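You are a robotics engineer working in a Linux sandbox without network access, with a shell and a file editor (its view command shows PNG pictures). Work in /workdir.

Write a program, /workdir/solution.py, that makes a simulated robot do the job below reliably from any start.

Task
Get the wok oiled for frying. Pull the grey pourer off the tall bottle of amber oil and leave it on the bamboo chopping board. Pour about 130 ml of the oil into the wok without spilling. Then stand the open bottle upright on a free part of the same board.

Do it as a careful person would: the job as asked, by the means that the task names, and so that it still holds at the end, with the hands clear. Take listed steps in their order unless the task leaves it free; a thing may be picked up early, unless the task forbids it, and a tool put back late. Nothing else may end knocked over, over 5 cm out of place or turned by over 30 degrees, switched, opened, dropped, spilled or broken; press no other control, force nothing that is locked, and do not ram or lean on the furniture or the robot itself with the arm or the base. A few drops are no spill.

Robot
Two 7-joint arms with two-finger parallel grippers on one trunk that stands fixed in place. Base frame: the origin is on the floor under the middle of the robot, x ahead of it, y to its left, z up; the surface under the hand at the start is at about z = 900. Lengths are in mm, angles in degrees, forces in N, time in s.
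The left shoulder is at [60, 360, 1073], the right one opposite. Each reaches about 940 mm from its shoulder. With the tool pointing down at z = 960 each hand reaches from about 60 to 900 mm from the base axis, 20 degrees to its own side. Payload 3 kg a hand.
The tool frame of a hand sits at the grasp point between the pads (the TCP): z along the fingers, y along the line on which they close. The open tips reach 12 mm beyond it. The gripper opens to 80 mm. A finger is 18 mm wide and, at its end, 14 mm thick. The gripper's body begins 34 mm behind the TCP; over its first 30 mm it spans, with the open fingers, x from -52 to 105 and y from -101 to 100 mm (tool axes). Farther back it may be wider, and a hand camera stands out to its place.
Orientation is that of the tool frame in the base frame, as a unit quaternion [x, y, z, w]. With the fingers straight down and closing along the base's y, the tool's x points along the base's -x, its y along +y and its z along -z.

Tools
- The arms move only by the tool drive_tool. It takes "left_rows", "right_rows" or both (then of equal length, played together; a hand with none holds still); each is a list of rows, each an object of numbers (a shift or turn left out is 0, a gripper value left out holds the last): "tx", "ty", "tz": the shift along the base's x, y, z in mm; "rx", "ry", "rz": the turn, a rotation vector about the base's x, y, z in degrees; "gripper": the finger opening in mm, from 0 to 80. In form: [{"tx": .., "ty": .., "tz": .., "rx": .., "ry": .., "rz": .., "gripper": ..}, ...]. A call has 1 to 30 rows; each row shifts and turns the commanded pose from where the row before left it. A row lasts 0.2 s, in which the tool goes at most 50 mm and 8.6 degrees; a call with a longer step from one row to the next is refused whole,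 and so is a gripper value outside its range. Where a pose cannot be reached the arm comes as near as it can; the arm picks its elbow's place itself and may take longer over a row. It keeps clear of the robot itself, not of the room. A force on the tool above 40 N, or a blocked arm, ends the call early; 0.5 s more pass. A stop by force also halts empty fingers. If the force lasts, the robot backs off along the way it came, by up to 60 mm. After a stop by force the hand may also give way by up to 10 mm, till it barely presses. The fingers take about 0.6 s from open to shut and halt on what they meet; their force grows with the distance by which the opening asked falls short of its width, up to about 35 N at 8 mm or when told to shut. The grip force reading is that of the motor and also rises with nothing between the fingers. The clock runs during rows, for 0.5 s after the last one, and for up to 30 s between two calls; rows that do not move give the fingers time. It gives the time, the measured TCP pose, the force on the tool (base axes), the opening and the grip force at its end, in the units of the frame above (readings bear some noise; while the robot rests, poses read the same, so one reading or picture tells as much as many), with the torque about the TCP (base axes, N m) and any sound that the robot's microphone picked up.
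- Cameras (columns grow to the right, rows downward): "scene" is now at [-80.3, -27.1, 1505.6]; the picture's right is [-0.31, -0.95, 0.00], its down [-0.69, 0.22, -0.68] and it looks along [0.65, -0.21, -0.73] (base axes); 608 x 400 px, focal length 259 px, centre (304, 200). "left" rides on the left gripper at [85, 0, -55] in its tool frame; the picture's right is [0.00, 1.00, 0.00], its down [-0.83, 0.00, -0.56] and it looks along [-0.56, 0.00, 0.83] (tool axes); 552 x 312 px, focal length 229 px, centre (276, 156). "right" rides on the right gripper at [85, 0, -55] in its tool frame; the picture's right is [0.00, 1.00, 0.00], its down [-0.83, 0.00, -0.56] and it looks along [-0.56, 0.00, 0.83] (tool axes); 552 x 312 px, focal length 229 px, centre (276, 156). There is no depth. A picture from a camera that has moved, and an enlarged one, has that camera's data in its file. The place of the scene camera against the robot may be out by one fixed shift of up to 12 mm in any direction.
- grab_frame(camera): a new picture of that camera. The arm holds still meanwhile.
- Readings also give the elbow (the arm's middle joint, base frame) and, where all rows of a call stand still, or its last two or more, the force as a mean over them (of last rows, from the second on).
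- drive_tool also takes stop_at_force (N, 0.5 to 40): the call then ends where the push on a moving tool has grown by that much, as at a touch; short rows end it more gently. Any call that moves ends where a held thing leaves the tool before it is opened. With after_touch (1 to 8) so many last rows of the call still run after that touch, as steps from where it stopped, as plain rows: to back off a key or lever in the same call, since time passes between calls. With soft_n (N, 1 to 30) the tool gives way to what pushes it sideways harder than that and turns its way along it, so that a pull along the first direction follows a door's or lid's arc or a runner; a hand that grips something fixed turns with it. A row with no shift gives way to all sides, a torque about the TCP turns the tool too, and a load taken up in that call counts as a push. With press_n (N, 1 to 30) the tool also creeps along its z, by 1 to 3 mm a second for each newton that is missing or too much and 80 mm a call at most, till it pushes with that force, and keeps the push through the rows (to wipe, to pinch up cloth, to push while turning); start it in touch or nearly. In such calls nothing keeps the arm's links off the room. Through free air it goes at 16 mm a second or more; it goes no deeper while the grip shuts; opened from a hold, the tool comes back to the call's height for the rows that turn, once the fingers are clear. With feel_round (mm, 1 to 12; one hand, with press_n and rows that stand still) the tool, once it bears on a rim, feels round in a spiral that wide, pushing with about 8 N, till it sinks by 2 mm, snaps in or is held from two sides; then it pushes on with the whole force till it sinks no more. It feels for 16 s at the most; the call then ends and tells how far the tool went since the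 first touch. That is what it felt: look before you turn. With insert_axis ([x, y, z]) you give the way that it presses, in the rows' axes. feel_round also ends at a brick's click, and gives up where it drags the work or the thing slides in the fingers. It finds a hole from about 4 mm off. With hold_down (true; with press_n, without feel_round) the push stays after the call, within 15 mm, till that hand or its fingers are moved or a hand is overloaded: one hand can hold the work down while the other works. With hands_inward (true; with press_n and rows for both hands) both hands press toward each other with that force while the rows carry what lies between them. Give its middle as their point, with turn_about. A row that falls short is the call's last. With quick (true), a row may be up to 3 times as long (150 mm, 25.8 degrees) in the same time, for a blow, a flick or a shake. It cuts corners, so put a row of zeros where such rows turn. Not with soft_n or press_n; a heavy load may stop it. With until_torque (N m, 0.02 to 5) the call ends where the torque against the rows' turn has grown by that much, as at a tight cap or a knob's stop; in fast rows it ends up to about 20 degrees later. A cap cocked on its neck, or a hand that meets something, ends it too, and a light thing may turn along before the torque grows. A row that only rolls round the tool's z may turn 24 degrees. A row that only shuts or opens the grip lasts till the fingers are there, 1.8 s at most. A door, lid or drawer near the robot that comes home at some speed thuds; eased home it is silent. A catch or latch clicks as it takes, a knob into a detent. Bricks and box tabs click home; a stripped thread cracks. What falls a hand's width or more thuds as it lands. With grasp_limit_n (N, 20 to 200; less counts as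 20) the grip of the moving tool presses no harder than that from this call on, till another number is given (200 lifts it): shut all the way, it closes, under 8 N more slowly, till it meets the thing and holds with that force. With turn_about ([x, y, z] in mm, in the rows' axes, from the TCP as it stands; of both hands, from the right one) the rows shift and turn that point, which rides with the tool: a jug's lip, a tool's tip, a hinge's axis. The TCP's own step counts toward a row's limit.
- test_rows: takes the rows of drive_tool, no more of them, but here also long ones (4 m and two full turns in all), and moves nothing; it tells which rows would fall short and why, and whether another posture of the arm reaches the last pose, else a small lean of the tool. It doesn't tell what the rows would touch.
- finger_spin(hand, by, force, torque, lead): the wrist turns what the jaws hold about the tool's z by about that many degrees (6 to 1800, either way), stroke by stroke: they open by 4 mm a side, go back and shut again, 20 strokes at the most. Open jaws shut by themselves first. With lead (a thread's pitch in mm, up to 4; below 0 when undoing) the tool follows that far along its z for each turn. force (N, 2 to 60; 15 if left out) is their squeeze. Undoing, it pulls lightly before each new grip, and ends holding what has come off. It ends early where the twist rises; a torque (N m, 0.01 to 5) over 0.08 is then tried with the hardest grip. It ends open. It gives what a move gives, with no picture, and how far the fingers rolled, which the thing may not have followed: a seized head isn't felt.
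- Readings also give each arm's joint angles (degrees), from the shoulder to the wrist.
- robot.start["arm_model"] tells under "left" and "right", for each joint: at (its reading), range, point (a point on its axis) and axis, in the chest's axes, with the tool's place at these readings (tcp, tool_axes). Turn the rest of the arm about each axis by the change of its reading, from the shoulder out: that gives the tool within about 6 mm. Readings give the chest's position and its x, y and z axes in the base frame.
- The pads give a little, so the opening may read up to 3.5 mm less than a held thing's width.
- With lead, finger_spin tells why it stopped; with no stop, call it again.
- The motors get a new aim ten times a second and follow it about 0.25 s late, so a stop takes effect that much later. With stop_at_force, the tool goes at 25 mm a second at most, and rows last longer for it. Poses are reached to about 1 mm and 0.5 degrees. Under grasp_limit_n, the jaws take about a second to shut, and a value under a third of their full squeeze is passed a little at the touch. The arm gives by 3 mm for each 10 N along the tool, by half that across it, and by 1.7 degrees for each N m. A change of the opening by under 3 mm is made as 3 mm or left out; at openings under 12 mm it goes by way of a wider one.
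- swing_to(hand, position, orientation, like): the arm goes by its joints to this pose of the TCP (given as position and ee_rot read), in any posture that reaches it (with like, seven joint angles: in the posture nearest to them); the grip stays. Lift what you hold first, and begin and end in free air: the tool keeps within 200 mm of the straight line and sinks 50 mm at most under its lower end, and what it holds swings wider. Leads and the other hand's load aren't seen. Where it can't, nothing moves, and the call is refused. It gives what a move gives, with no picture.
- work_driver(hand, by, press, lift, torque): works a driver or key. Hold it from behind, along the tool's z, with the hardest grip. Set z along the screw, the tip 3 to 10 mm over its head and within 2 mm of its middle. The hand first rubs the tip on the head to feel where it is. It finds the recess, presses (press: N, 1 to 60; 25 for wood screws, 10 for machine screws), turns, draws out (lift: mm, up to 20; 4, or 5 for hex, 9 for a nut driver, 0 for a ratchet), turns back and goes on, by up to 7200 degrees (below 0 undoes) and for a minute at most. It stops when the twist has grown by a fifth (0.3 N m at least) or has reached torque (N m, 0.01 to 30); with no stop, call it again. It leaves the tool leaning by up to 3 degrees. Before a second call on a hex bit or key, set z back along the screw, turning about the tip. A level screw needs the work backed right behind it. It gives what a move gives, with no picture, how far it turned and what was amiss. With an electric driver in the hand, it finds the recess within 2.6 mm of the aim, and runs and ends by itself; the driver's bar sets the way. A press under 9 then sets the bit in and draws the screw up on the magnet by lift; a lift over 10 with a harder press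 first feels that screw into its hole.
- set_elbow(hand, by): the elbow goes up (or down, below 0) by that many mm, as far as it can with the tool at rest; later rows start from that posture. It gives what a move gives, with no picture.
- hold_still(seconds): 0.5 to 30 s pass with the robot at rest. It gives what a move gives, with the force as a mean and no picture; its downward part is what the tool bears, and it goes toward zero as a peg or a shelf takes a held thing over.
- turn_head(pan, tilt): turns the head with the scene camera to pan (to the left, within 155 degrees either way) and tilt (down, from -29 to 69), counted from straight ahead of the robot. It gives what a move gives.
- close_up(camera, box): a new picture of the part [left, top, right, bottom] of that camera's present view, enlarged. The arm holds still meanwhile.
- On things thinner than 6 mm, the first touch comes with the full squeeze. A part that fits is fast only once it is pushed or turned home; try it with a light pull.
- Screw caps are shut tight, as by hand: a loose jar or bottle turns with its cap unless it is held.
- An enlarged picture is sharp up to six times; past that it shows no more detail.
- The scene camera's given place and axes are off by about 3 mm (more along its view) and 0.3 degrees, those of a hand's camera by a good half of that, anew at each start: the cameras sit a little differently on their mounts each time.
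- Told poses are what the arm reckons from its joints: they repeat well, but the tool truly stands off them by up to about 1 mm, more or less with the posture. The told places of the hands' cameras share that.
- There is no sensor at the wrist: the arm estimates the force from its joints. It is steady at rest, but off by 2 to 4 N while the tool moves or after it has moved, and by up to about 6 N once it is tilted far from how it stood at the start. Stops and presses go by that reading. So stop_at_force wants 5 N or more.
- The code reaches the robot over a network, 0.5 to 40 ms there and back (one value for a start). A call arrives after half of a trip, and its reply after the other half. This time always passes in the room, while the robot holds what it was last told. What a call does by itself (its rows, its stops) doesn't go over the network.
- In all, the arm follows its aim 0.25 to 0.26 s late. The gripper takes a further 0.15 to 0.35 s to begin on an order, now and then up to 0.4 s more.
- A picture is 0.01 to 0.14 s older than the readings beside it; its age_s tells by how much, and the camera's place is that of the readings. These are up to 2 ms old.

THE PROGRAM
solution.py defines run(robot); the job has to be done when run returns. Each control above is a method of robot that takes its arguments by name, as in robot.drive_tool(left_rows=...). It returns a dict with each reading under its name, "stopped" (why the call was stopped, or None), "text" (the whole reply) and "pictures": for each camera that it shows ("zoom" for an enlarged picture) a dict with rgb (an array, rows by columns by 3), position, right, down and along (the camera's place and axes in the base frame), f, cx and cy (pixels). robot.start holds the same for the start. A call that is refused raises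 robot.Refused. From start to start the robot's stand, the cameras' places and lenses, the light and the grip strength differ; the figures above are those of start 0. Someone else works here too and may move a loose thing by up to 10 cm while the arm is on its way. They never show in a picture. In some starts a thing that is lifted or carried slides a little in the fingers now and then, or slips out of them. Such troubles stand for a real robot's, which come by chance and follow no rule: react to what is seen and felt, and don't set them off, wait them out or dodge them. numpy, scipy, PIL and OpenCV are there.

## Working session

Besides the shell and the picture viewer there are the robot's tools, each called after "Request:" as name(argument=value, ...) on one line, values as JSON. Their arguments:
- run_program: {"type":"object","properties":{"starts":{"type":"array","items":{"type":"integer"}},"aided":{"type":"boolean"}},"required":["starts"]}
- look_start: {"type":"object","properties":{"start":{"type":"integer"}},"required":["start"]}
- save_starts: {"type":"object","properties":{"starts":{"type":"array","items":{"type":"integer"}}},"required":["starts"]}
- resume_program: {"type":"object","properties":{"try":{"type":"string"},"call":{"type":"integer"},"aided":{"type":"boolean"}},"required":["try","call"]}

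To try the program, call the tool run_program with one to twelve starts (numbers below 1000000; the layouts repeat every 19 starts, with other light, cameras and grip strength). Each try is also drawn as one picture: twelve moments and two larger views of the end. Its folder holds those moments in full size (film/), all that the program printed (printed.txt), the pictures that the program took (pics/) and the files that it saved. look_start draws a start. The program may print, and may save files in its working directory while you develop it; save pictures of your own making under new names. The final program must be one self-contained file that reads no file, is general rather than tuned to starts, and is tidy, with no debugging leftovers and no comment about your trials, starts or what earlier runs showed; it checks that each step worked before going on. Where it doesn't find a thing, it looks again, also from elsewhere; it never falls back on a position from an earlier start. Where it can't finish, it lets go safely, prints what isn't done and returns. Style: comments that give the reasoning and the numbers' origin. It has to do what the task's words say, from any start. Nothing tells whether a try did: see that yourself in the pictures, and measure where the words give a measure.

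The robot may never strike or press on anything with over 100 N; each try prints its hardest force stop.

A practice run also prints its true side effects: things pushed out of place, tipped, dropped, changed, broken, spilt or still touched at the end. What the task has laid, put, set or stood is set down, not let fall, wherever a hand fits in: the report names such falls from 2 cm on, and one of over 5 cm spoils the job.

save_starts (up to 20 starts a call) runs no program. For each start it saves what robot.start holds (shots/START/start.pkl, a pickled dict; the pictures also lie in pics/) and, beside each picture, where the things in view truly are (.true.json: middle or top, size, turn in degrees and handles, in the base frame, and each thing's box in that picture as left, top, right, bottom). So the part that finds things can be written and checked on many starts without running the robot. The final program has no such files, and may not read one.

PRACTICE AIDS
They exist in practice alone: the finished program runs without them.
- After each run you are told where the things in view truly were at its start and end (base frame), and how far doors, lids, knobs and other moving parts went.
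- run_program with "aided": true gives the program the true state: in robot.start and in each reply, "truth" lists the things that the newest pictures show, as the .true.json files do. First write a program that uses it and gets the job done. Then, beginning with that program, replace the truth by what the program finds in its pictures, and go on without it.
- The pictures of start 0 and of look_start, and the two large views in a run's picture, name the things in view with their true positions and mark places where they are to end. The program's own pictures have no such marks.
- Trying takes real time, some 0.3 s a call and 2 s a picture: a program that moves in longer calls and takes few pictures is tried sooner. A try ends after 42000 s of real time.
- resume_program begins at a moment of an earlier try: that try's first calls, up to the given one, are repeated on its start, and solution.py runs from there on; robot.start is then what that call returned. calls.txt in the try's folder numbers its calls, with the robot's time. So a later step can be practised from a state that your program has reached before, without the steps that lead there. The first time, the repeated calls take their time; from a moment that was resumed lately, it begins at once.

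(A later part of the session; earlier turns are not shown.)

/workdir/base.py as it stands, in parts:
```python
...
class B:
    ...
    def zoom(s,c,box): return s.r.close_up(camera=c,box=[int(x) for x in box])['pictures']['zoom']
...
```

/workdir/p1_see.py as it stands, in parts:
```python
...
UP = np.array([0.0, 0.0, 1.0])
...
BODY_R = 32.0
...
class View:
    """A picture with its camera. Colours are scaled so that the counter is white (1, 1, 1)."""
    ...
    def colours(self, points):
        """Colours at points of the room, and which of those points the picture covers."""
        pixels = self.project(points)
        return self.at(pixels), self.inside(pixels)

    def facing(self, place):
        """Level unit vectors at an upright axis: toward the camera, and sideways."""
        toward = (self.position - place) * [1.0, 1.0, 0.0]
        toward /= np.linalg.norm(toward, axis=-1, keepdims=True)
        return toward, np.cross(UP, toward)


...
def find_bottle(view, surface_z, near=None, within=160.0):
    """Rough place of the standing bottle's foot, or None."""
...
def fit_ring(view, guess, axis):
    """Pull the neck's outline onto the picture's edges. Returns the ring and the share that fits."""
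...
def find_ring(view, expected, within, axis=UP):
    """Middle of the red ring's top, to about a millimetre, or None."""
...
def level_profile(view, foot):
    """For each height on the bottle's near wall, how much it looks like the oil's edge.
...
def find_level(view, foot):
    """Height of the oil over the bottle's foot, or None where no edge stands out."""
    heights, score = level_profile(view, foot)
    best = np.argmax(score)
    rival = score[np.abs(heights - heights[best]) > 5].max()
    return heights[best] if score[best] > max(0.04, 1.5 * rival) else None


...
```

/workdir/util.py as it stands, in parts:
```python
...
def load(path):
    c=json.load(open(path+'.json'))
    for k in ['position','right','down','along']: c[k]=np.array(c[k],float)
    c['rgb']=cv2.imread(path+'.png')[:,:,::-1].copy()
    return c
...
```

```bash
cd /workdir; cat solution.py; cat util.py; cat sheet.py; ls runs; ls runs/007_start1 runs/007_start1/pics
```

```text
import numpy as np, pickle
from scipy.spatial.transform import Rotation as Rot
def side(yaw,pitch=0,roll=0):
    R=np.array([[0,0,1],[0,-1,0],[1,0,0]],float)
    return Rot.from_euler('ZY',[yaw,pitch],degrees=True)*Rot.from_matrix(R)*Rot.from_euler('z',roll,degrees=True)
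def down(yaw,lean=0):
    R=np.array([[-1,0,0],[0,1,0],[0,0,-1]],float)
    return Rot.from_euler('ZY',[yaw,-lean],degrees=True)*Rot.from_matrix(R)
class B:
    def __init__(s,robot):
        s.r=robot; s.s=robot.start
        if 'left_position' not in s.s: s.hold(.5)
    def upd(s,r,tag=None):
        s.s=r
        if r['stopped']: print('STOP',r['stopped'])
        if 'sound' in r['text'] or 'heard' in r['text']: print([l for l in r['text'].split('\n') if 'sound' in l or 'heard' in l])
        return r
    def pose(s,h): return np.array(s.s[h+'_position'],float),Rot.from_quat(s.s[h+'_ee_rot'])
    def show(s,h,tag=''):
        r=s.s; print(tag,r['time_s'],h,r[h+'_position'],'F',r.get(h+'_mean force',r[h+'_wrist_force']),'T',r[h+'_torque'],'g',r[h+'_opening'],r[h+'_grasp_force'],np.round(r[h+'_joint angles']).astype(int).tolist())
    def move(s,h,p=None,R=None,v=30,w=6,g=None,**k):
        p0,R0=s.pose(h)
        d=np.zeros(3) if p is None else np.array(p,float)-p0
        a=np.zeros(3) if R is None else (R*R0.inv()).as_rotvec(degrees=True)
        n=max(1,int(np.ceil(max(np.linalg.norm(d)/v,np.linalg.norm(a)/w))))
        row=dict(zip(['tx','ty','tz','rx','ry','rz'],[float(x)/n for x in [*d,*a]]))
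        if g is not None: row['gripper']=g
        while n>0:
            m=min(n,30); n-=m
            r=s.upd(s.r.drive_tool(**{h+'_rows':[row]*m},**k))
            if r['stopped']: break
        return r
    def grip(s,h,g,**k): return s.upd(s.r.drive_tool(**{h+'_rows':[{'gripper':g},{},{}]},**k))
    def hold(s,t): return s.upd(s.r.hold_still(seconds=t))
    def swing(s,h,p,R,like): return s.upd(s.r.swing_to(hand=h,position=[float(x) for x in p],orientation=R.as_quat().tolist(),like=like))
    def pic(s,c): return s.r.grab_frame(camera=c)['pictures'][c]
    def zoom(s,c,box): return s.r.close_up(camera=c,box=[int(x) for x in box])['pictures']['zoom']
def proj(c,P):
    d=np.asarray(P,float)-c['position']
    z=d@c['along']
    return np.stack([c['cx']+c['f']*(d@c['right'])/z, c['cy']+c['f']*(d@c['down'])/z],-1)
def zoom_at(b,cam,c,P,half):
    u,v=proj(c,P); r=half*c['f']/((np.array(P)-c['position'])@c['along'])
    H,W=c['rgb'].shape[:2]
    return b.zoom(cam,[max(0,u-r),max(0,v-r),min(W,u+r),min(H,v+r)])
def thing(r,n): return [t for t in r['truth'] if t['name']==n][0]
def run(robot):
    b=B(robot); T={}
    def note(r):
        for t in r.get('truth',[]):
            o=T.get(t['name'])
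            if o and t['name'] in ('wok','bamboo chopping board','kitchen timer','soy sauce bottle','dip dish','glass bowl') and np.linalg.norm(np.subtract(o['centre'],t['centre']))>3: print('MOVED',t['name'],o['centre'],t['centre'],b.s.get('time_s'))
            T[t['name']]=t
    def look(c):
        r=robot.grab_frame(camera=c); note(r); return r['pictures'][c]
    def rel(h,n,tag):
        look(h); p,R=b.pose(h); t=T[n]
        print(tag,b.s['time_s'],n,'in tool',R.inv().apply(np.array(t['centre'])-p).round(1),'tilt',t['tilt'],'yaw',t['yaw'],'g',b.s[h+'_opening'])
    note(robot.start)
    bt=np.array(T['oil bottle']['centre']); print('bottle',bt)
    b.move('left',[450,380,1330],v=45)
    b.upd(robot.turn_head(pan=0,tilt=32))
    b.swing('right',[bt[0]-230,bt[1],1200],side(0,5),[15,30,19,100,-138,49,-42])
    for dx,z in [(230,1200),(120,1110),(55,1015),(55,1015)]:
        b.move('right',[bt[0]-dx,bt[1],z]); look('right')
        n=np.array(T['oil bottle']['centre'])
        if np.linalg.norm(n-bt)>2: print('MOVED bottle',n-bt,T['oil bottle']['yaw'],b.s['time_s'],dx)
        bt=n
    b.move('right',[bt[0]-1,bt[1],1005],v=10)
    b.grip('right',0); rel('right','oil bottle','grip')
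    b.move('right',b.pose('right')[0]+[0,0,75],v=15); rel('right','oil bottle','lift')
    bd=np.array(T['bamboo chopping board']['centre'])
    st=bd[:2]+[-240,-220]
    b.move('right',[*st,1080],v=25); rel('right','oil bottle','carry')
    if b.s['right_opening']<55: print('LOST',T['oil bottle']); return
    b.move('right',[*st,1025],v=20)
    b.move('right',[*st,990],v=4,stop_at_force=6); rel('right','oil bottle','down')
    b.grip('right',80); look('right'); bt=np.array(T['oil bottle']['centre'])
    b.move('right',[bt[0]-1,bt[1],1005],v=10)
    b.grip('right',0); rel('right','oil bottle','regrip')
    def level():
        b.move('left',[st[0],st[1]+260,1200],down(-90),v=45)
        b.move('left',[st[0],st[1]+200,1070],down(-90,30),v=40)
        c=look('left'); zoom_at(b,'left',c,[*st,965],75)
        b.move('left',[st[0],st[1]+260,1220],down(-90),v=45)
    level()
    b.move('left',[*st,1200],down(-90),v=40); look('left')
    P=np.array(T['oil pourer']['centre'])
    b.move('left',[P[0],P[1],1170],v=15,g=50); look('left')
    b.move('left',P,v=10); look('left')
    b.grip('left',0)
    b.move('left',b.pose('left')[0]+[0,0,20],v=2); b.show('left')
    b.move('left',b.pose('left')[0]+[0,0,30],v=15); rel('left','oil pourer','pulled')
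    sp=bd[:2]+[20,175]
    b.move('left',[*sp,1190],v=40); rel('left','oil pourer','carry')
    b.move('left',[*sp,945],v=30); rel('left','oil pourer','low')
    b.move('left',[*sp,920],v=3,stop_at_force=6)
    b.grip('left',50)
    b.move('left',[*sp,1030],v=20); look('left'); print(T['oil pourer'])
    b.move('left',[500,400,1250],v=45)
    b.move('right',[*st,1160],v=20); rel('right','oil bottle','lift2')
    yaw=-25; lat=Rot.from_euler('z',yaw,degrees=True).apply([0,1,0])
    w=np.array(T['wok']['centre'][:2])+[70,35]
    b.move('right',np.array([*w,1160])+lat*135,side(yaw,5),v=25); rel('right','oil bottle','wok')
    def roll(a,w=4):
        R=b.pose('right')[1]; v=R.apply([0,0,1])*a
        n=int(np.ceil(abs(a)/w))
        b.upd(robot.drive_tool(right_rows=[dict(zip(['rx','ry','rz'],(v/n).tolist()))]*n))
    def watch(n,lim=9):
        up=b.pose('right')[1].apply([np.cos(np.radians(5)),0,-np.sin(np.radians(5))]); F=[]; t0=b.s['time_s']
        for i in range(n):
            b.hold(.5); F.append(b.s['right_mean force'][2])
            if F[-1]-F[0]>lim: break
        print('W',round(np.degrees(np.arccos(up[2])),1),t0,b.s['time_s'],np.round(F,2).tolist())
        return F
    roll(66,6); t=66
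    while t<100:
        F=watch(4)
        if F[-1]-F[0]>.05: break
        roll(3); t+=3
    roll(8); t+=8; watch(25,1.0)
    roll(-t,8); rel('right','oil bottle','poured')
    b.move('right',[*st,1160],side(0,5),v=25)
    b.move('right',[*st,1030],v=20)
    b.move('right',[*st,990],v=4,stop_at_force=6); rel('right','oil bottle','down')
    level()
    b.move('left',[500,400,1250],v=45)
    b.move('right',[*st,1090],v=20)
    sp=bd[:2]+[-85,-150]
    b.move('right',[*sp,1090],side(10,5),v=25)
    b.move('right',[*sp,1045],v=20)
    b.move('right',[*sp,1005],v=4,stop_at_force=6); rel('right','oil bottle','board')
    b.grip('right',80)
    p,R=b.pose('right'); b.move('right',p-R.apply([0,0,90]),v=15); look('right')
    b.move('right',b.pose('right')[0]+[-40,-40,150],v=30); look('right'); look('scene')
import json, numpy as np, cv2
def load(path):
    c=json.load(open(path+'.json'))
    for k in ['position','right','down','along']: c[k]=np.array(c[k],float)
    c['rgb']=cv2.imread(path+'.png')[:,:,::-1].copy()
    return c
def proj(c,P):
    d=np.asarray(P,float)-c['position']
    z=d@c['along']
    return np.stack([c['cx']+c['f']*(d@c['right'])/z, c['cy']+c['f']*(d@c['down'])/z],-1)
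def ray(c,u,v):
    d=c['along']+(u-c['cx'])/c['f']*c['right']+(v-c['cy'])/c['f']*c['down']
    return d/np.linalg.norm(d)
def onz(c,u,v,z):
    d=ray(c,u,v); return c['position']+d*(z-c['position'][2])/d[2]
def circ(cx,cy,z,r,n=60):
    a=np.linspace(0,2*np.pi,n); return np.stack([cx+r*np.cos(a),cy+r*np.sin(a),np.full(n,z)],-1)
import sys,glob,cv2,numpy as np
def sheet(files,cols=3,out='pics/a.png',scale=1):
    ims=[cv2.imread(f) for f in files]
    ims=[cv2.resize(i,None,fx=scale,fy=scale,interpolation=cv2.INTER_AREA) for i in ims]
    H=max(i.shape[0] for i in ims); W=max(i.shape[1] for i in ims)
    o=[]
    for f,i in zip(files,ims):
        i=np.pad(i,((0,H-i.shape[0]),(0,W-i.shape[1]),(0,0))); cv2.putText(i,'/'.join(f.split('/')[-3::2])[:-4],(3,12),0,.45,(0,255,255),1); o.append(i)
    while len(o)%cols: o.append(np.zeros_like(o[0]))
    cv2.imwrite(out,np.vstack([np.hstack(o[k:k+cols]) for k in range(0,len(o),cols)]))
if __name__=='__main__':
    sheet(sys.argv[3:],int(sys.argv[1]),scale=float(sys.argv[2]))
002_start0
003_start0
004_start0
005_start0
006_start0
007_start1
007_start2
007_start3
007_start4
007_start5
007_start6
runs/007_start1:
calls.txt
film
film.png
pics
printed.txt
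solution.py

runs/007_start1/pics:
000_left.json
000_left.png
000_right.json
000_right.png
000_scene.json
000_scene.png
006_right.json
006_right.png
008_right.json
008_right.png
010_right.json
010_right.png
012_right.json
012_right.png
016_right.json
016_right.png
018_right.json
018_right.png
021_right.json
021_right.png
024_right.json
024_right.png
026_right.json
026_right.png
030_right.json
030_right.png
034_left.json
034_left.png
035_zoom.json
035_zoom.png
039_left.json
039_left.png
041_left.json
041_left.png
043_left.json
043_left.png
048_left.json
048_left.png
050_left.json
050_left.png
053_left.json
053_left.png
058_left.json
058_left.png
061_right.json
061_right.png
064_right.json
064_right.png
121_right.json
121_right.png
126_right.json
126_right.png
129_left.json
129_left.png
130_zoom.json
130_zoom.png
138_right.json
138_right.png
142_right.json
142_right.png
144_right.json
144_right.png
145_scene.json
145_scene.png
```

```bash
cd /workdir; cat runs/007_start1/printed.txt | cut -c1-260; cat runs/007_start1/pics/012_right.json; for s in 1 2 3 4 5 6; do ls runs/007_start$s/pics/*.png | xargs -n1 basename | tr '\n' ' '; echo; head -1 runs/007_start$s/printed.txt; done; cat t_see.py; cat kin.py
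```

```text
bottle [ 790.   50. 1013.]
grip 13.2 oil bottle in tool [ 7.9 -0.4  0.4] tilt 3 yaw -90.0 g 63.4
lift 14.8 oil bottle in tool [ 7.8 -0.1  0.5] tilt 5 yaw -90.0 g 63.6
carry 17.9 oil bottle in tool [ 8.7 -0.3  0.1] tilt 5 yaw -90.0 g 63.6
STOP stopped in row 7 (right hand): the force on the tool changed by as much as was asked; the commanded pose now lies on the row's line, as far along as the tool got
down 20.9 oil bottle in tool [ 8.4 -0.8  0.2] tilt 5 yaw -90.0 g 63.6
regrip 24.7 oil bottle in tool [ 8.7 -0.1 -2.7] tilt 2 yaw -87.0 g 63.6
['heard: pop']
 40.5 left [488.6, 134.1, 1160.3] F [1.9, 0.2, -1.7] T [0.2, 0.05, -0.08] g 26.3 31.9 [26, -14, 1, 121, 0, 73, -63]
pulled 41.4 oil pourer in tool [-0.1  0.4 -0.4] tilt 1 yaw -87.0 g 26.3
carry 44.5 oil pourer in tool [-0.1  0.   0.5] tilt 1 yaw -87.0 g 26.3
low 46.8 oil pourer in tool [-0.2 -0.2 -0.1] tilt 1 yaw -87.0 g 26.3
STOP stopped in row 7 (left hand): the force on the tool changed by as much as was asked; the commanded pose now lies on the row's line, as far along as the tool got
{'name': 'oil pourer', 'centre': [750.0, 534.0, 931.0], 'size': [28.0, 28.0, 26.0], 'yaw': -87.0, 'tilt': 0, 'foot_top_z': [918.0, 944.0]}
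lift2 56.0 oil bottle in tool [ 9.5 -0.3 -2.7] tilt 2 yaw -87.0 g 63.6
wok 59.2 oil bottle in tool [ 9.2 -0.4 -2.7] tilt 1 yaw -112.0 g 63.6
W 65.7 61.9 66.0 [-1.45, -1.44, -1.44, -1.42]
W 68.8 66.8 70.8 [-0.01, -0.03, -0.05, -0.07]
W 71.8 71.6 75.6 [-0.26, -0.26, -0.27, -0.27]
W 74.9 76.4 80.5 [0.15, 0.19, 0.21, 0.23]
W 82.5 81.4 106.8 [-0.67, -0.68, -0.72, -0.71, -0.71, -0.71, -0.69, -0.67, -0.68, -0.69, -0.71, -0.72, -0.71, -0.69, -0.69, -0.71, -0.68, -0.68, -0.69, -0.71, -0.69, -0.68, -0.67, -0.67, -0.66]
poured 109.5 oil bottle in tool [ 9.1 -0.6 -3. ] tilt 1 yaw -112.0 g 63.6
STOP stopped in row 10 (right hand): the force on the tool changed by as much as was asked; the commanded pose now lies on the row's line, as far along as the tool got
down 117.0 oil bottle in tool [ 9.4 -0.3 -2.3] tilt 2 yaw -87.0 g 63.6
STOP stopped in row 7 (right hand): the force on the tool changed by as much as was asked; the commanded pose now lies on the row's line, as far along as the tool got
board 128.3 oil bottle in tool [ 6.1 -0.2 -2.4] tilt 3 yaw -76.0 g 63.4
{"position": [687.0, 49.0, 1105.0], "right": [-0.0001, -1.0, -0.0006], "down": [-0.6296, 0.0005, -0.7769], "along": [0.7769, 0.0003, -0.6296], "f": 228.9, "cx": 276.0, "cy": 156.0, "age_s": 0.097}000_left.png 000_right.png 000_scene.png 006_right.png 008_right.png 010_right.png 012_right.png 016_right.png 018_right.png 021_right.png 024_right.png 026_right.png 030_right.png 034_left.png 035_zoom.png 039_left.png 041_left.png 043_left.png 048_left.png 050_left.png 053_left.png 058_left.png 061_right.png 064_right.png 121_right.png 126_right.png 129_left.png 130_zoom.png 138_right.png 142_right.png 144_right.png 145_scene.png 
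bottle [ 790.   50. 1013.]
000_left.png 000_right.png 000_scene.png 006_right.png 008_right.png 010_right.png 012_right.png 016_right.png 018_right.png 021_right.png 
bottle [ 840.   50. 1013.]
000_left.png 000_right.png 000_scene.png 006_right.png 008_right.png 010_right.png 012_right.png 016_right.png 018_right.png 021_right.png 024_right.png 026_right.png 030_right.png 034_left.png 035_zoom.png 039_left.png 041_left.png 043_left.png 048_left.png 050_left.png 053_left.png 058_left.png 061_right.png 064_right.png 103_right.png 108_right.png 112_left.png 113_zoom.png 121_right.png 125_right.png 127_right.png 128_scene.png 
bottle [ 790.    0. 1013.]
000_left.png 000_right.png 000_scene.png 006_right.png 008_right.png 010_right.png 012_right.png 016_right.png 018_right.png 021_right.png 024_right.png 026_right.png 030_right.png 034_left.png 035_zoom.png 039_left.png 041_left.png 043_left.png 048_left.png 050_left.png 053_left.png 058_left.png 062_right.png 064_right.png 149_right.png 154_right.png 157_left.png 158_zoom.png 166_right.png 170_right.png 172_right.png 173_scene.png 
bottle [ 840.  -50. 1013.]
000_left.png 000_right.png 000_scene.png 006_right.png 008_right.png 010_right.png 012_right.png 016_right.png 018_right.png 021_right.png 024_right.png 026_right.png 030_right.png 034_left.png 035_zoom.png 039_left.png 041_left.png 043_left.png 048_left.png 050_left.png 053_left.png 058_left.png 061_right.png 064_right.png 138_right.png 143_right.png 146_left.png 147_zoom.png 155_right.png 158_right.png 161_right.png 162_scene.png 
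bottle [ 790.   50. 1013.]
000_left.png 000_right.png 000_scene.png 006_right.png 008_right.png 010_right.png 012_right.png 016_right.png 018_right.png 021_right.png 
bottle [ 840.   50. 1013.]
import pickle,json,glob,time,sys
from p1_see import *
np.set_printoptions(precision=1,suppress=True,linewidth=200)
def truth(s):
    T={}
    for c in ['scene','left','right']:
        for t in json.load(open(f'shots/{s}/pics/000_{c}.true.json'))['things']: T[t['name']]=np.array(t['centre'])
    return T
def e(a,b): return None if a is None else (a[:2]-b[:2]).round().astype(int).tolist()
if __name__=='__main__':
  for s in range(19):
    d=pickle.load(open(f'shots/{s}/start.pkl','rb')); T=truth(s); V={c:View(p) for c,p in d['pictures'].items()}
    t=time.time(); bo=[e(find_bottle(V[c],900),T['oil bottle']) for c in ['scene','left','right']]; t=time.time()-t
    wk=[e(find_wok(V[c],900),T['wok']+[70,33,0]) for c in ['scene','right']]
    B=[find_board(V[c],900) for c in ['scene','left']]
    bd=T['bamboo chopping board']
    print(s,'bottle',bo,round(t,1),'wok',wk,'board',[b and e(b.middle,bd) for b in B],[b and e(b.free_spots(45,70,bd+[-120,-200,0])[0],bd) for b in B],'st',[e(free_counter(V[c],900,bd+[-235,-200,0]),bd) for c in ['scene','left']])
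import pickle, numpy as np
from scipy.spatial.transform import Rotation as Rot
from scipy.optimize import least_squares
S=pickle.load(open('shots/0/start.pkl','rb'))
class Arm:
    def __init__(s,side,S=S):
        m=S['arm_model'][side]; s.side=side
        s.at=np.array(m['at']); s.rng=np.array(m['range']); s.pt=np.array(m['point'])+[0,0,1073]; s.ax=np.array(m['axis'])
        s.ax/=np.linalg.norm(s.ax,axis=1)[:,None]
        s.tcp=np.array(m['tcp'])+[0,0,1073]; s.R0=np.array(m['tool_axes']).T
    def fk(s,q,pts=False):
        R=np.eye(3); t=np.zeros(3); P=[]
        Rs=Rot.from_rotvec(s.ax*np.radians(np.asarray(q)-s.at)[:,None]).as_matrix()
        for i in range(7):
            P.append(R@s.pt[i]+t)
            t=t+R@(s.pt[i]-Rs[i]@s.pt[i]); R=R@Rs[i]
        if pts: return R@s.tcp+t,R@s.R0,np.array(P)
        return R@s.tcp+t,R@s.R0
    def ik(s,p,R,q0,w=0.02,margin=3):
        def f(q):
            a,b=s.fk(q)
            return np.r_[a-p,200*Rot.from_matrix(b@R.T).as_rotvec(),w*(q-q0)]
        lo,hi=s.rng[:,0]+margin,s.rng[:,1]-margin
        r=least_squares(f,np.clip(q0,lo+.1,hi-.1),bounds=(lo,hi),max_nfev=60)
        return r.x,np.linalg.norm(r.fun[:6])
def side(yaw,pitch=0,roll=0):
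    # tool z level along yaw, pitched down; tool x up
    R=np.array([[0,0,1],[0,-1,0],[1,0,0]],float)
    return Rot.from_euler('ZY',[yaw,pitch],degrees=True).as_matrix()@R@Rot.from_euler('z',roll,degrees=True).as_matrix()
def down(yaw,lean=0):
    R=np.array([[-1,0,0],[0,1,0],[0,0,-1]],float)
    return Rot.from_euler('ZY',[yaw,-lean],degrees=True).as_matrix()@R
def sols(A,p,R,n=30,seed=0):
    rs=np.random.RandomState(seed); out=[]
    for i in range(n):
        q0=rs.uniform(A.rng[:,0],A.rng[:,1]); q0[:2]*=.6
        q,e=A.ik(np.array(p,float),R,q0,w=0.005)
        if e<1: out.append(q)
    return out
def show(A,q):
    p,R,P=A.fk(q,True)
    print(np.round(q).astype(int),'elbow',np.round(P[3]).astype(int),'wrist',np.round(P[4]).astype(int))
def spheres(A,q):
    p,R,P=A.fk(q,True)
    Rj=np.eye(3); ax=[]
    Rs=Rot.from_rotvec(A.ax*np.radians(np.asarray(q)-A.at)[:,None]).as_matrix()
    for i in range(7): ax.append(Rj@A.ax[i]); Rj=Rj@Rs[i]
    W=P[4]; f=ax[4]*np.sign(ax[4]@(W-P[3])); bul=ax[5]*(1 if A.side=='right' else -1)
    out=[]
    def cap(a,b,ra,rb,n=6):
        for t in np.linspace(0,1,n): out.append([*(a+(b-a)*t),ra+(rb-ra)*t])
    cap(P[0],P[3],65,65); cap(P[3],W-260*f,65,58); cap(W-260*f,W-130*f+80*bul,55,35); cap(W-130*f+80*bul,W+80*bul,35,50); cap(W+80*bul,W-10*bul,50,50)
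    z=R[:,2]; cap(p-250*z,p-110*z,47,45)
    for y in (-70,0,70): out.append([*(p-65*z+y*R[:,1]),35])
    return np.array(out)
def wokpts(w):
    a=np.linspace(0,2*np.pi,72); rim=np.stack([w[0]+160*np.cos(a),w[1]+160*np.sin(a),np.full(72,1037)],1)
    d=np.array([np.cos(np.radians(32)),np.sin(np.radians(32))])
    h=[[*(np.array(w)-d*s),1045+(s-160)*.17] for s in np.arange(160,370,15)]
    return np.vstack([rim,h,[[*(np.array(w)+d*195),1065]]])
def clear(A,q,w):
    s=spheres(A,q); d=np.linalg.norm(s[:,None,:3]-wokpts(w)[None],axis=2).min(1)-s[:,3]
    return round(d.min()), round((s[6:,2]-s[6:,3]).min())
```

```bash
cd /workdir; cat > t_ring.py <<'E'
from p1_see import *
from util import load
import time,glob
np.set_printoptions(precision=1,suppress=True,linewidth=200)
B={1:(790,50),2:(840,50),3:(790,0),4:(840,-50),5:(790,50),6:(840,50)}
for s in range(1,7):
    for n in ['006','008','010','012']:
        v=View(load(f'runs/007_start{s}/pics/{n}_right'))
        true=np.array([*B[s],1084.])
        t=time.time()
        b=find_bottle(v,900,true+[20,-30,0])
        out=[]
        for off in ([0,0,0],[25,-20,0],[-60,70,0]):
            r=find_ring(v,true+off,120)
            out.append(None if r is None else r-true)
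        print(s,n,v.position,'b',None if b is None else (b-true)[:2],out,round(fit_ring(v,true,UP)[1],2),round(time.time()-t,1))
E
python3 t_ring.py
```

```text
1 006 [ 511.3   49.1 1290. ] b [ 4.8 -3.6] [array([16.3, -3.1, -9.7]), None, None] 0.94 0.6
1 008 [ 621.6   48.5 1199.9] b [ 4. -2.] [array([ 5.7, -1.9, -2.7]), array([ 5.7, -1.9, -2.7]), array([ 5.7, -1.9, -2.7])] 1.0 0.4
1 010 [ 686.7   49.4 1103.9] b [39.5 -1.2] [array([ 1.9, -2.1,  1.2]), array([ 2. , -2.1,  1.2]), array([ 2. , -2.1,  1.2])] 1.08 0.4
1 012 [ 687.   49. 1105.] b [35.1 -2.9] [array([ 2.8, -2.8,  0.5]), array([ 2.9, -2.8,  0.5]), array([ 2.9, -2.8,  0.5])] 1.0 0.3
2 006 [ 563.1   49.9 1290.5] b [6. 0.] [array([ 20.5,   0.3, -11.8]), None, None] 0.91 0.6
2 008 [ 673.6   51.7 1200.3] b [ 4.  -0.9] [array([11. , -0.3, -6.3]), array([11. , -0.3, -6.2]), array([11. , -0.3, -6.2])] 0.94 0.4
2 010 [ 725.6   51.5 1124.1] b [19.7  0.5] [array([ 5.7,  0.3, -0.8]), array([ 5.7,  0.3, -0.8]), array([ 5.7,  0.3, -0.8])] 1.0 0.4
2 012 [ 731.4   52.5 1119.5] b [20.7  0.2] [array([ 6.2,  0.4, -1.1]), array([ 6.3,  0.4, -1.1]), array([ 6.3,  0.4, -1.1])] 1.0 0.4
3 006 [ 513.6    0.2 1289.6] b [2. 2.] [array([ 14.5,   1.3, -11.3]), None, None] 0.91 0.6
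3 008 [ 622.2    1.1 1200.8] b [0.8 0.4] [array([ 5.6,  1.2, -4.1]), array([ 5.8,  1.2, -4.2]), array([ 5.8,  1.2, -4.2])] 0.89 0.4
3 010 [ 688.1    0.9 1103.8] b [38.7  2. ] [array([ 2.1,  1.1, -0.5]), array([ 2.2,  1.1, -0.6]), array([ 2.2,  1.1, -0.6])] 1.0 0.3
3 012 [ 688.2   -0.1 1104.8] b [29.1  1.5] [array([ 2.1,  1.3, -0.5]), array([ 2. ,  1.3, -0.5]), array([ 2. ,  1.3, -0.5])] 1.07 0.3
4 006 [ 562.5  -50.8 1289.7] b [ 5.3 -0.7] [array([16.2, -1.6, -9.1]), None, None] 0.91 0.5
4 008 [ 672.6  -50.7 1200. ] b [ 4. -1.] [array([ 9.9, -1.8, -5.5]), array([ 9.9, -1.8, -5.5]), array([ 9.9, -1.8, -5.5])] 0.97 0.4
4 010 [ 737.6  -50.4 1105. ] b [38.5 -2. ] [array([ 4.5, -1.4, -0.1]), array([ 4.5, -1.4, -0.1]), array([ 4.5, -1.4, -0.1])] 1.07 0.3
4 012 [ 737.5  -50.3 1104.6] b [40.9 -2. ] [array([ 4.8, -1.6, -0.1]), array([ 4.8, -1.6, -0.1]), array([ 4.8, -1.6, -0.1])] 1.0 0.3
5 006 [ 513.6   50.  1290. ] b [-2.  0.] [array([ 18.8,   0.1, -14.9]), None, None] 0.89 0.5
5 008 [ 624.1   49.8 1200.5] b [0. 0.] [array([ 5.4,  0.1, -4.3]), array([ 5.4,  0.1, -4.3]), array([ 5.4,  0.1, -4.3])] 0.97 0.4
5 010 [ 688.3   50.7 1104.8] b [27.2 -0.1] [array([ 2.3,  0.3, -1.5]), array([ 2.4,  0.2, -1.5]), array([ 2.4,  0.2, -1.5])] 1.04 0.3
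5 012 [ 688.1   49.1 1105.1] b [28.7 -0.2] [array([ 2.5,  0. , -1.4]), array([ 2.6,  0. , -1.4]), array([ 2.6,  0. , -1.4])] 1.04 0.3
6 006 [ 563.8   50.3 1290. ] b [ 2.7 -3.3] [array([ 22.9,  -1.5, -16.3]), None, None] 0.94 0.6
6 008 [ 672.8   52.1 1200.6] b [4. 0.] [array([ 6.4,  0.3, -3.2]), array([ 6.2,  0.3, -3. ]), array([ 6.2,  0.3, -3. ])] 1.0 0.5
6 010 [ 723.6   49.7 1127.4] b [16.7  0.3] [array([4. , 0.1, 0.1]), array([3.9, 0.1, 0.1]), array([3.9, 0.1, 0.1])] 1.0 0.3
6 012 [ 728.1   50.5 1122.5] b [20.  0.] [array([ 3.9, -0. , -0.2]), array([ 4. , -0. , -0.3]), array([ 4. , -0. , -0.3])] 1.0 0.4
```

```bash
cd /workdir; python3 sheet.py 3 1 runs/007_start1/pics/{006,008,010,016,034,039}_*.png runs/007_start4/pics/{006,008,010}_*.png
```

```text
(no output)
```

View /workdir/pics/a.png

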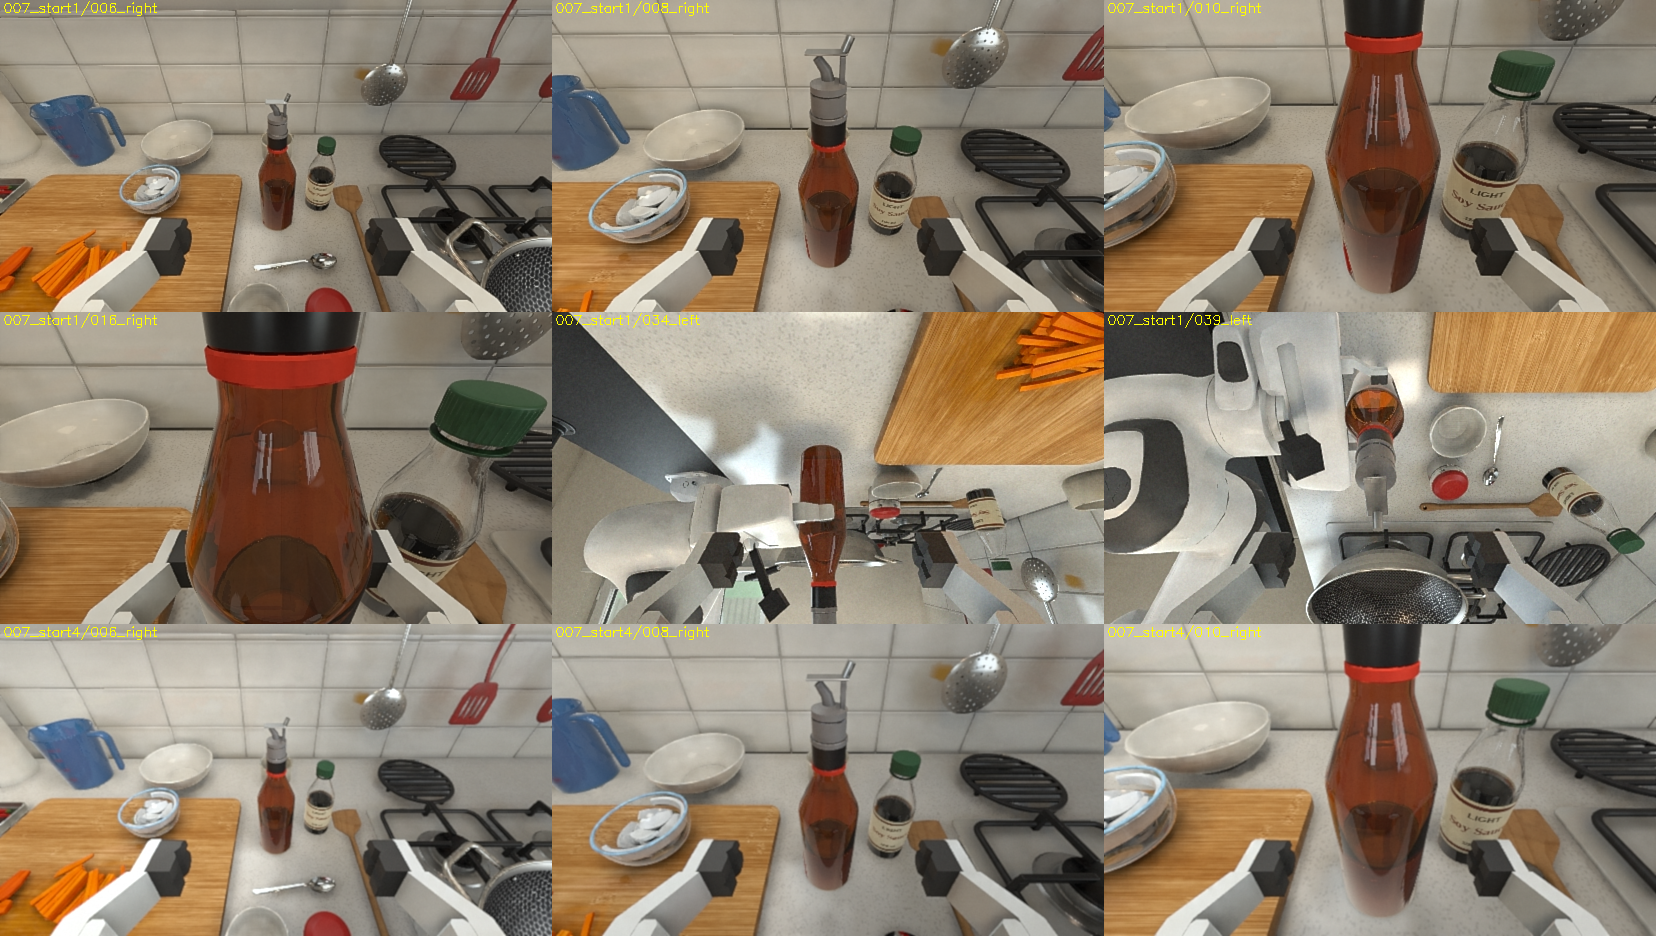

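```bash
cd /workdir; for s in 3 4 5; do echo == $s; grep -E '^W|in tool' runs/007_start$s/printed.txt | cut -c1-300; done; grep -E '^W' runs/00[3-6]*/printed.txt | cut -c1-330
cat > t_lev.py <<'E'
from p1_see import *
from util import load
import time,glob
np.set_printoptions(precision=1,suppress=True,linewidth=200)
B={1:(790,50),2:(840,50),3:(790,0),4:(840,-50),5:(790,50),6:(840,50)}
for s in (1,3,4,5):
    for z in sorted(glob.glob(f'runs/007_start{s}/pics/*zoom.png')):
        n=int(z.split('/')[-1][:3])
        v=View(load(f'runs/007_start{s}/pics/{n-1:03d}_left')); zv=View(load(z[:-4]),v.white)
        st=np.array([B[s][0]-60-240,B[s][1]+310-220,1084.])
        r=find_ring(v,st,40)
        foot=st-[0,0,184]
        h,sc=level_profile(zv,foot); b=np.argmax(sc); rival=sc[np.abs(h-h[b])>5].max()
        h2,sc2=level_profile(v,foot)
        print(s,n,v.position,'ring',None if r is None else r-st,'level',find_level(zv,foot),h[b],round(sc[b],3),round(rival,3),'full',h2[np.argmax(sc2)],round(sc2.max(),3))
E
python3 t_lev.py; python3 sheet.py 4 0.8 runs/007_start[1345]/pics/*zoom.png
```

```text
== 3
grip 14.0 oil bottle in tool [ 7.1 -0.3  0.8] tilt 0 yaw -90.0 g 63.5
lift 15.5 oil bottle in tool [8.  0.4 0.6] tilt 0 yaw -90.0 g 63.5
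carry 18.7 oil bottle in tool [ 7.6 -0.1  0.4] tilt 0 yaw -90.0 g 63.5
down 21.8 oil bottle in tool [ 7.2 -0.1  0.7] tilt 0 yaw -90.0 g 63.5
regrip 25.5 oil bottle in tool [8.5 0.1 0.8] tilt 0 yaw -90.0 g 63.5
pulled 43.4 oil pourer in tool [-0.3 -0.2  0.5] tilt 0 yaw -90.0 g 26.2
carry 46.3 oil pourer in tool [-0.5  0.1  0.4] tilt 0 yaw -90.0 g 26.2
low 48.7 oil pourer in tool [0.5 0.6 0.9] tilt 1 yaw -90.0 g 26.2
lift2 58.2 oil bottle in tool [ 8.5 -0.1  0.8] tilt 0 yaw -90.0 g 63.5
wok 61.4 oil bottle in tool [8.3 0.3 0.2] tilt 0 yaw -115.0 g 63.5
W 65.6 64.1 68.2 [-2.34, -1.66, -1.7, -1.69]
W 73.5 69.2 94.9 [-0.63, -0.64, -0.63, -0.62, -0.61, -0.63, -0.64, -0.65, -0.68, -0.68, -0.67, -0.67, -0.69, -0.69, -0.7, -0.69, -0.69, -0.69, -0.7, -0.7, -0.72, -0.71, -0.72, -0.72, -0.73]
poured 97.5 oil bottle in tool [ 8.3 -0.5  0.5] tilt 0 yaw -115.0 g 63.5
down 105.0 oil bottle in tool [8.6 0.2 0.6] tilt 0 yaw -90.0 g 63.5
board 116.7 oil bottle in tool [8.5 0.5 1.1] tilt 0 yaw -80.0 g 63.5
== 4
grip 14.2 oil bottle in tool [ 8.1 -0.1  1.1] tilt 0 yaw -90.0 g 63.5
lift 15.7 oil bottle in tool [8.9 0.2 1.2] tilt 0 yaw -90.0 g 63.5
carry 18.9 oil bottle in tool [ 3.4 -0.1  1.6] tilt 0 yaw -90.0 g 63.5
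down 21.8 oil bottle in tool [ 3.7 -0.2  1.6] tilt 0 yaw -90.0 g 63.5
regrip 25.5 oil bottle in tool [8.1 0.  0.3] tilt 0 yaw -90.0 g 63.5
pulled 42.2 oil pourer in tool [ 0.5 -1.2  0.2] tilt 0 yaw -90.0 g 25.9
carry 45.4 oil pourer in tool [ 0.3 -0.5  1.1] tilt 0 yaw -89.0 g 25.9
low 48.1 oil pourer in tool [-0.7 -0.4  0.8] tilt 0 yaw -89.0 g 25.9
lift2 58.5 oil bottle in tool [ 8.2 -0.1  0.2] tilt 0 yaw -90.0 g 63.5
wok 61.6 oil bottle in tool [8.3 0.1 0.2] tilt 0 yaw -115.0 g 63.5
W 65.4 64.4 68.5 [-3.49, -3.5, -3.5, -3.51]
W 68.6 69.2 73.3 [-2.4, -2.38, -2.38, -2.38]
W 71.6 74.1 78.2 [-3.07, -3.08, -3.06, -3.04]
W 74.6 79.0 83.1 [-3.45, -3.46, -3.46, -3.45]
W 77.4 83.8 87.9 [-3.32, -3.31, -3.32, -3.3]
W 80.5 88.6 92.7 [-3.18, -3.17, -3.19, -3.19]
W 83.4 93.5 97.6 [-1.69, -1.68, -1.69, -1.69]
W 86.6 98.3 102.4 [-2.77, -2.78, -2.78, -2.77]
W 89.5 103.1 107.2 [-2.02, -1.97, -1.94, -1.89]
W 97.3 108.1 133.8 [-3.5, -3.21, -3.05, -2.93, -2.85, -2.83, -2.79, -2.76, -2.73, -2.71, -2.7, -2.69, -2.68, -2.68, -2.7, -2.69, -2.67, -2.68, -2.69, -2.64, -2.63, -2.63, -2.65, -2.62, -2.61]
poured 136.9 oil bottle in tool [ 7.2 -0.4  2.8] tilt 1 yaw -111.0 g 63.2
down 143.7 oil bottle in tool [ 1.1 -0.2  3. ] tilt 4 yaw -85.0 g 63.2
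board 156.8 oil bottle in tool [ 1.6 -0.5  3.5] tilt 4 yaw -75.0 g 63.2
== 5
grip 13.3 oil bottle in tool [ 7.1  0.2 -0.5] tilt 2 yaw -90.0 g 63.6
lift 15.1 oil bottle in tool [ 6.6 -0.2 -0.3] tilt 3 yaw -90.0 g 63.6
carry 18.2 oil bottle in tool [ 7.  -0.2  0.1] tilt 3 yaw -90.0 g 63.6
down 21.3 oil bottle in tool [ 6.7  0.2 -0.8] tilt 3 yaw -90.0 g 63.6
regrip 25.4 oil bottle in tool [ 8.1 -0.4 -1.8] tilt 0 yaw -90.0 g 63.6
pulled 41.7 oil pourer in tool [0.  0.3 1.1] tilt 0 yaw -90.0 g 26.2
carry 44.8 oil pourer in tool [-0.1  0.   1. ] tilt 0 yaw -90.0 g 26.2
low 47.2 oil pourer in tool [-0.5 -0.6  0.5] tilt 0 yaw -90.0 g 26.2
lift2 56.7 oil bottle in tool [ 7.9 -0.2 -2.2] tilt 0 yaw -90.0 g 63.6
wok 59.9 oil bottle in tool [ 8.1  0.6 -2.3] tilt 0 yaw -115.0 g 63.6
W 65.5 62.6 66.7 [-8.55, -8.54, -8.51, -8.51]
W 68.8 67.5 71.6 [-9.34, -9.53, -9.54, -9.52]
W 71.6 72.3 76.4 [-10.91, -10.92, -10.91, -10.91]
W 74.8 77.1 81.2 [-9.31, -9.3, -9.31, -9.28]
W 77.7 81.9 86.0 [-11.37, -11.4, -11.41, -11.41]
W 80.7 86.7 90.8 [-10.73, -10.73, -10.75, -10.74]
W 83.6 91.5 95.6 [-7.83, -7.62, -7.61, -7.6]
W 91.6 96.5 122.1 [-9.14, -9.0, -8.89, -8.81, -8.76, -8.69, -8.66, -8.62, -8.6, -8.61, -8.56, -8.55, -8.53, -8.5, -8.48, -8.47, -8.48, -8.5, -8.47, -8.46, -8.46, -8.42, -8.4, -8.41, -8.4]
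poured 125.0 oil bottle in tool [ 7.9  0.1 -2.1] tilt 1 yaw -114.0 g 63.4
down 132.4 oil bottle in tool [ 8.   0.2 -2.7] tilt 0 yaw -90.0 g 63.4
board 144.1 oil bottle in tool [ 8.2  0.3 -2.3] tilt 0 yaw -80.0 g 63.4
1 35 [ 488.8  440.8 1076.8] ring [ -3.3 -38.4   1. ] level None 88.25 0.146 0.119 full 88.75 0.122
1 130 [ 489.4  440.8 1075.4] ring [  0.9 -25.6   1.4] level None 86.75 0.167 0.139 full 87.5 0.15
3 35 [ 489.5  391.5 1075.7] ring [  2.5 -20.   -0.8] level None 107.25 0.179 0.163 full 107.25 0.103
3 113 [ 490.7  391.6 1076.4] ring [  2.6 -21.9  -1.1] level None 108.0 0.18 0.175 full 106.5 0.114
4 35 [ 539.9  341.3 1074.4] ring [  4.6 -21.5   0.7] level None 107.5 0.16 0.13 full 106.5 0.169
4 158 [ 539.9  341.3 1076.7] ring [ 13.8 -21.9   2.8] level 19.25 19.25 0.148 0.08 full 19.25 0.086
5 35 [ 490.1  442.2 1075.8] ring [ -7.2 -23.4   0. ] level None 109.25 0.122 0.102 full 81.0 0.105
5 147 [ 490.6  442.  1075.9] ring [ -3.3 -22.5   0.5] level None 46.5 0.163 0.144 full 45.75 0.086
```

View /workdir/pics/a.png

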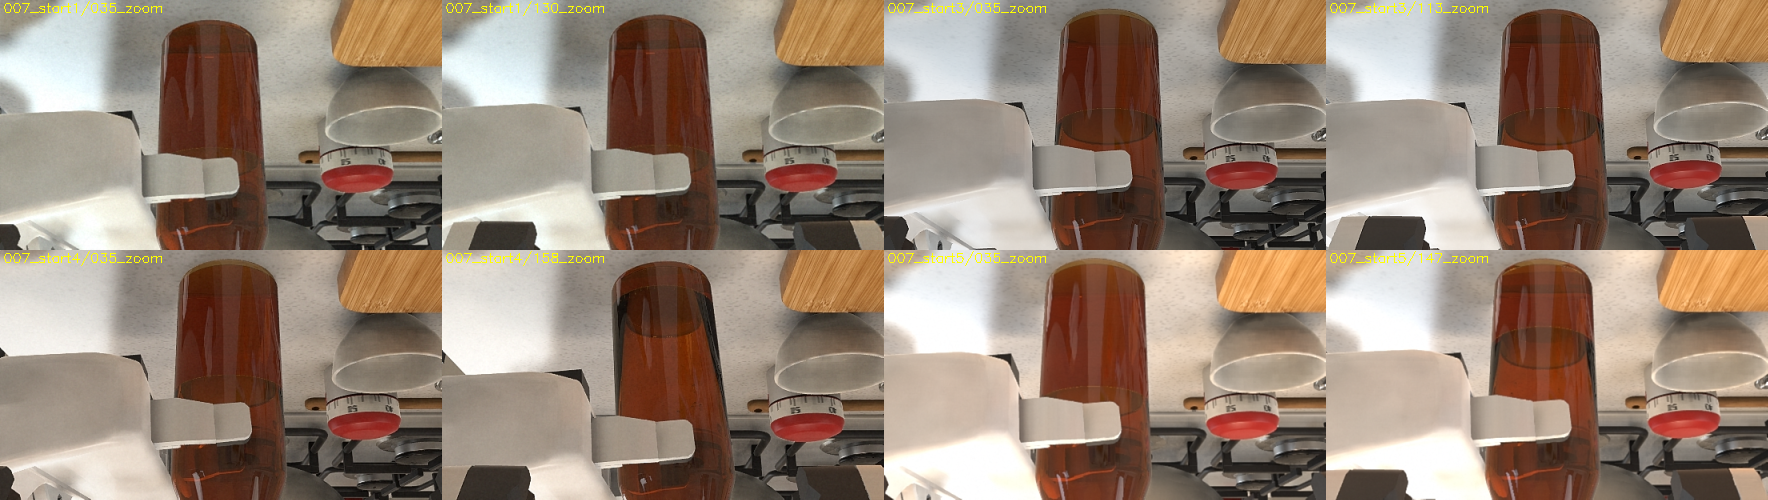

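```bash
cd /workdir; cat > t_lev2.py <<'E'
from p1_see import *
from util import load
import time,glob
B={1:(790,50),2:(840,50),3:(790,0),4:(840,-50),5:(790,50),6:(840,50)}
ims=[]
for s in (1,3,4,5):
    for z in sorted(glob.glob(f'runs/007_start{s}/pics/*zoom.png')):
        n=int(z.split('/')[-1][:3])
        v=View(load(f'runs/007_start{s}/pics/{n-1:03d}_left')); zv=View(load(z[:-4]),v.white)
        foot=np.array([B[s][0]-60-240,B[s][1]+310-220,900.])
        toward, side = zv.facing(foot)
        heights = np.arange(-5, 130, 0.25); angles = np.linspace(-1.2, 1.2, 161)
        wall = (BODY_R - 1) * (np.outer(np.cos(angles), toward) + np.outer(np.sin(angles), side))
        rgb, seen = zv.colours(foot + wall[None] + heights[:, None, None] * UP)
        im=np.clip(rgb*400,0,255).astype(np.uint8)[::-1,:,::-1].copy()
        for h in range(0,130,10):
            y=int((130-h)*4); cv2.line(im,(0,y),(8,y),(0,255,0)); cv2.putText(im,str(h),(9,y+4),0,.35,(0,255,0))
        h,sc=level_profile(zv,foot)
        g=np.zeros((im.shape[0],50,3),np.uint8)
        for a,b in zip(h,sc): cv2.circle(g,(int(15+b*150),int((130-a)*4)),0,(255,255,255))
        ims+= [im,g]
cv2.imwrite('pics/a.png',np.hstack(ims))
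E
python3 t_lev2.py; ls runs/00[2-6]*/pics | grep zoom | head -40
```

```text
001_zoom.json
001_zoom.png
002_zoom.json
002_zoom.png
003_zoom.json
003_zoom.png
009_zoom.json
009_zoom.png
010_zoom.json
010_zoom.png
039_zoom.json
039_zoom.png
041_zoom.json
041_zoom.png
062_zoom.json
062_zoom.png
116_zoom.json
116_zoom.png
127_zoom.json
127_zoom.png
138_zoom.json
138_zoom.png
149_zoom.json
149_zoom.png
161_zoom.json
161_zoom.png
172_zoom.json
172_zoom.png
183_zoom.json
183_zoom.png
197_zoom.json
197_zoom.png
```

View /workdir/pics/a.png

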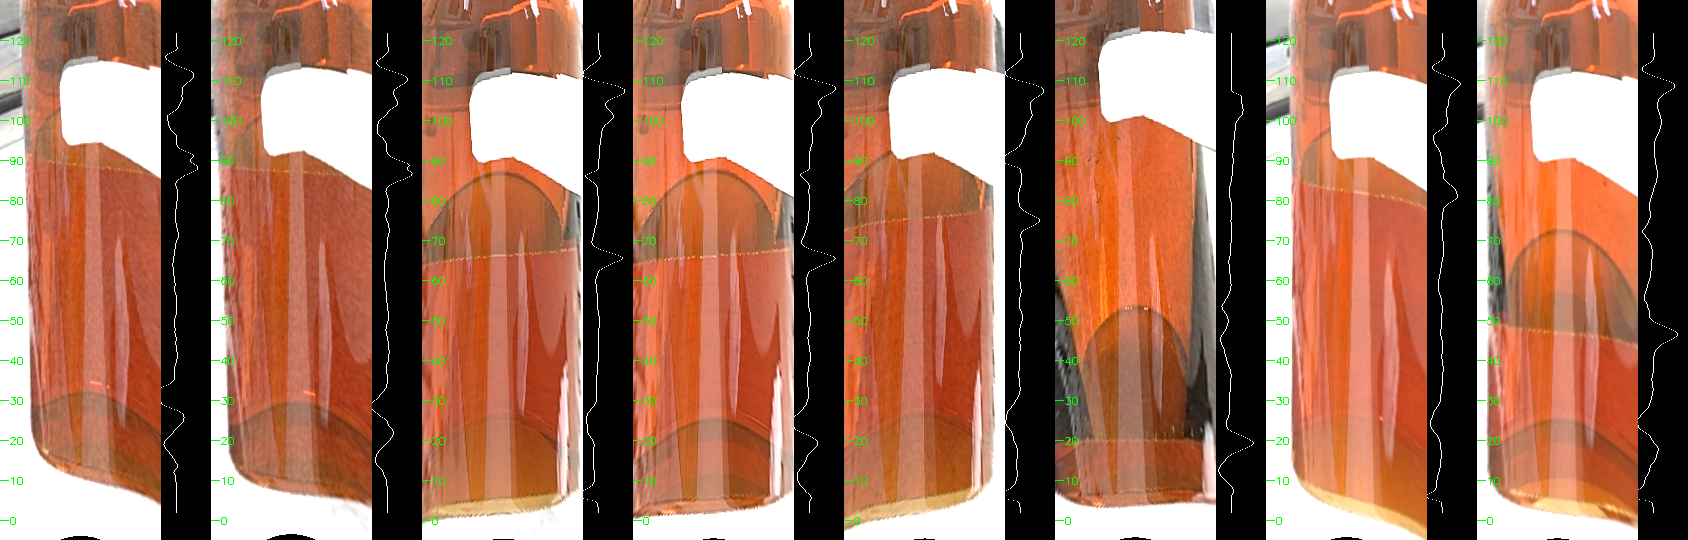

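```bash
cd /workdir; ls runs/00[2-6]*/pics/*zoom.png; python3 sheet.py 3 1 $(ls runs/00[2-6]*/pics/*zoom.png | head -6)
```

```text
runs/002_start0/pics/001_zoom.png
runs/002_start0/pics/002_zoom.png
runs/002_start0/pics/003_zoom.png
runs/003_start0/pics/009_zoom.png
runs/003_start0/pics/010_zoom.png
runs/004_start0/pics/039_zoom.png
runs/004_start0/pics/041_zoom.png
runs/004_start0/pics/062_zoom.png
runs/006_start0/pics/116_zoom.png
runs/006_start0/pics/127_zoom.png
runs/006_start0/pics/138_zoom.png
runs/006_start0/pics/149_zoom.png
runs/006_start0/pics/161_zoom.png
runs/006_start0/pics/172_zoom.png
runs/006_start0/pics/183_zoom.png
runs/006_start0/pics/197_zoom.png
```

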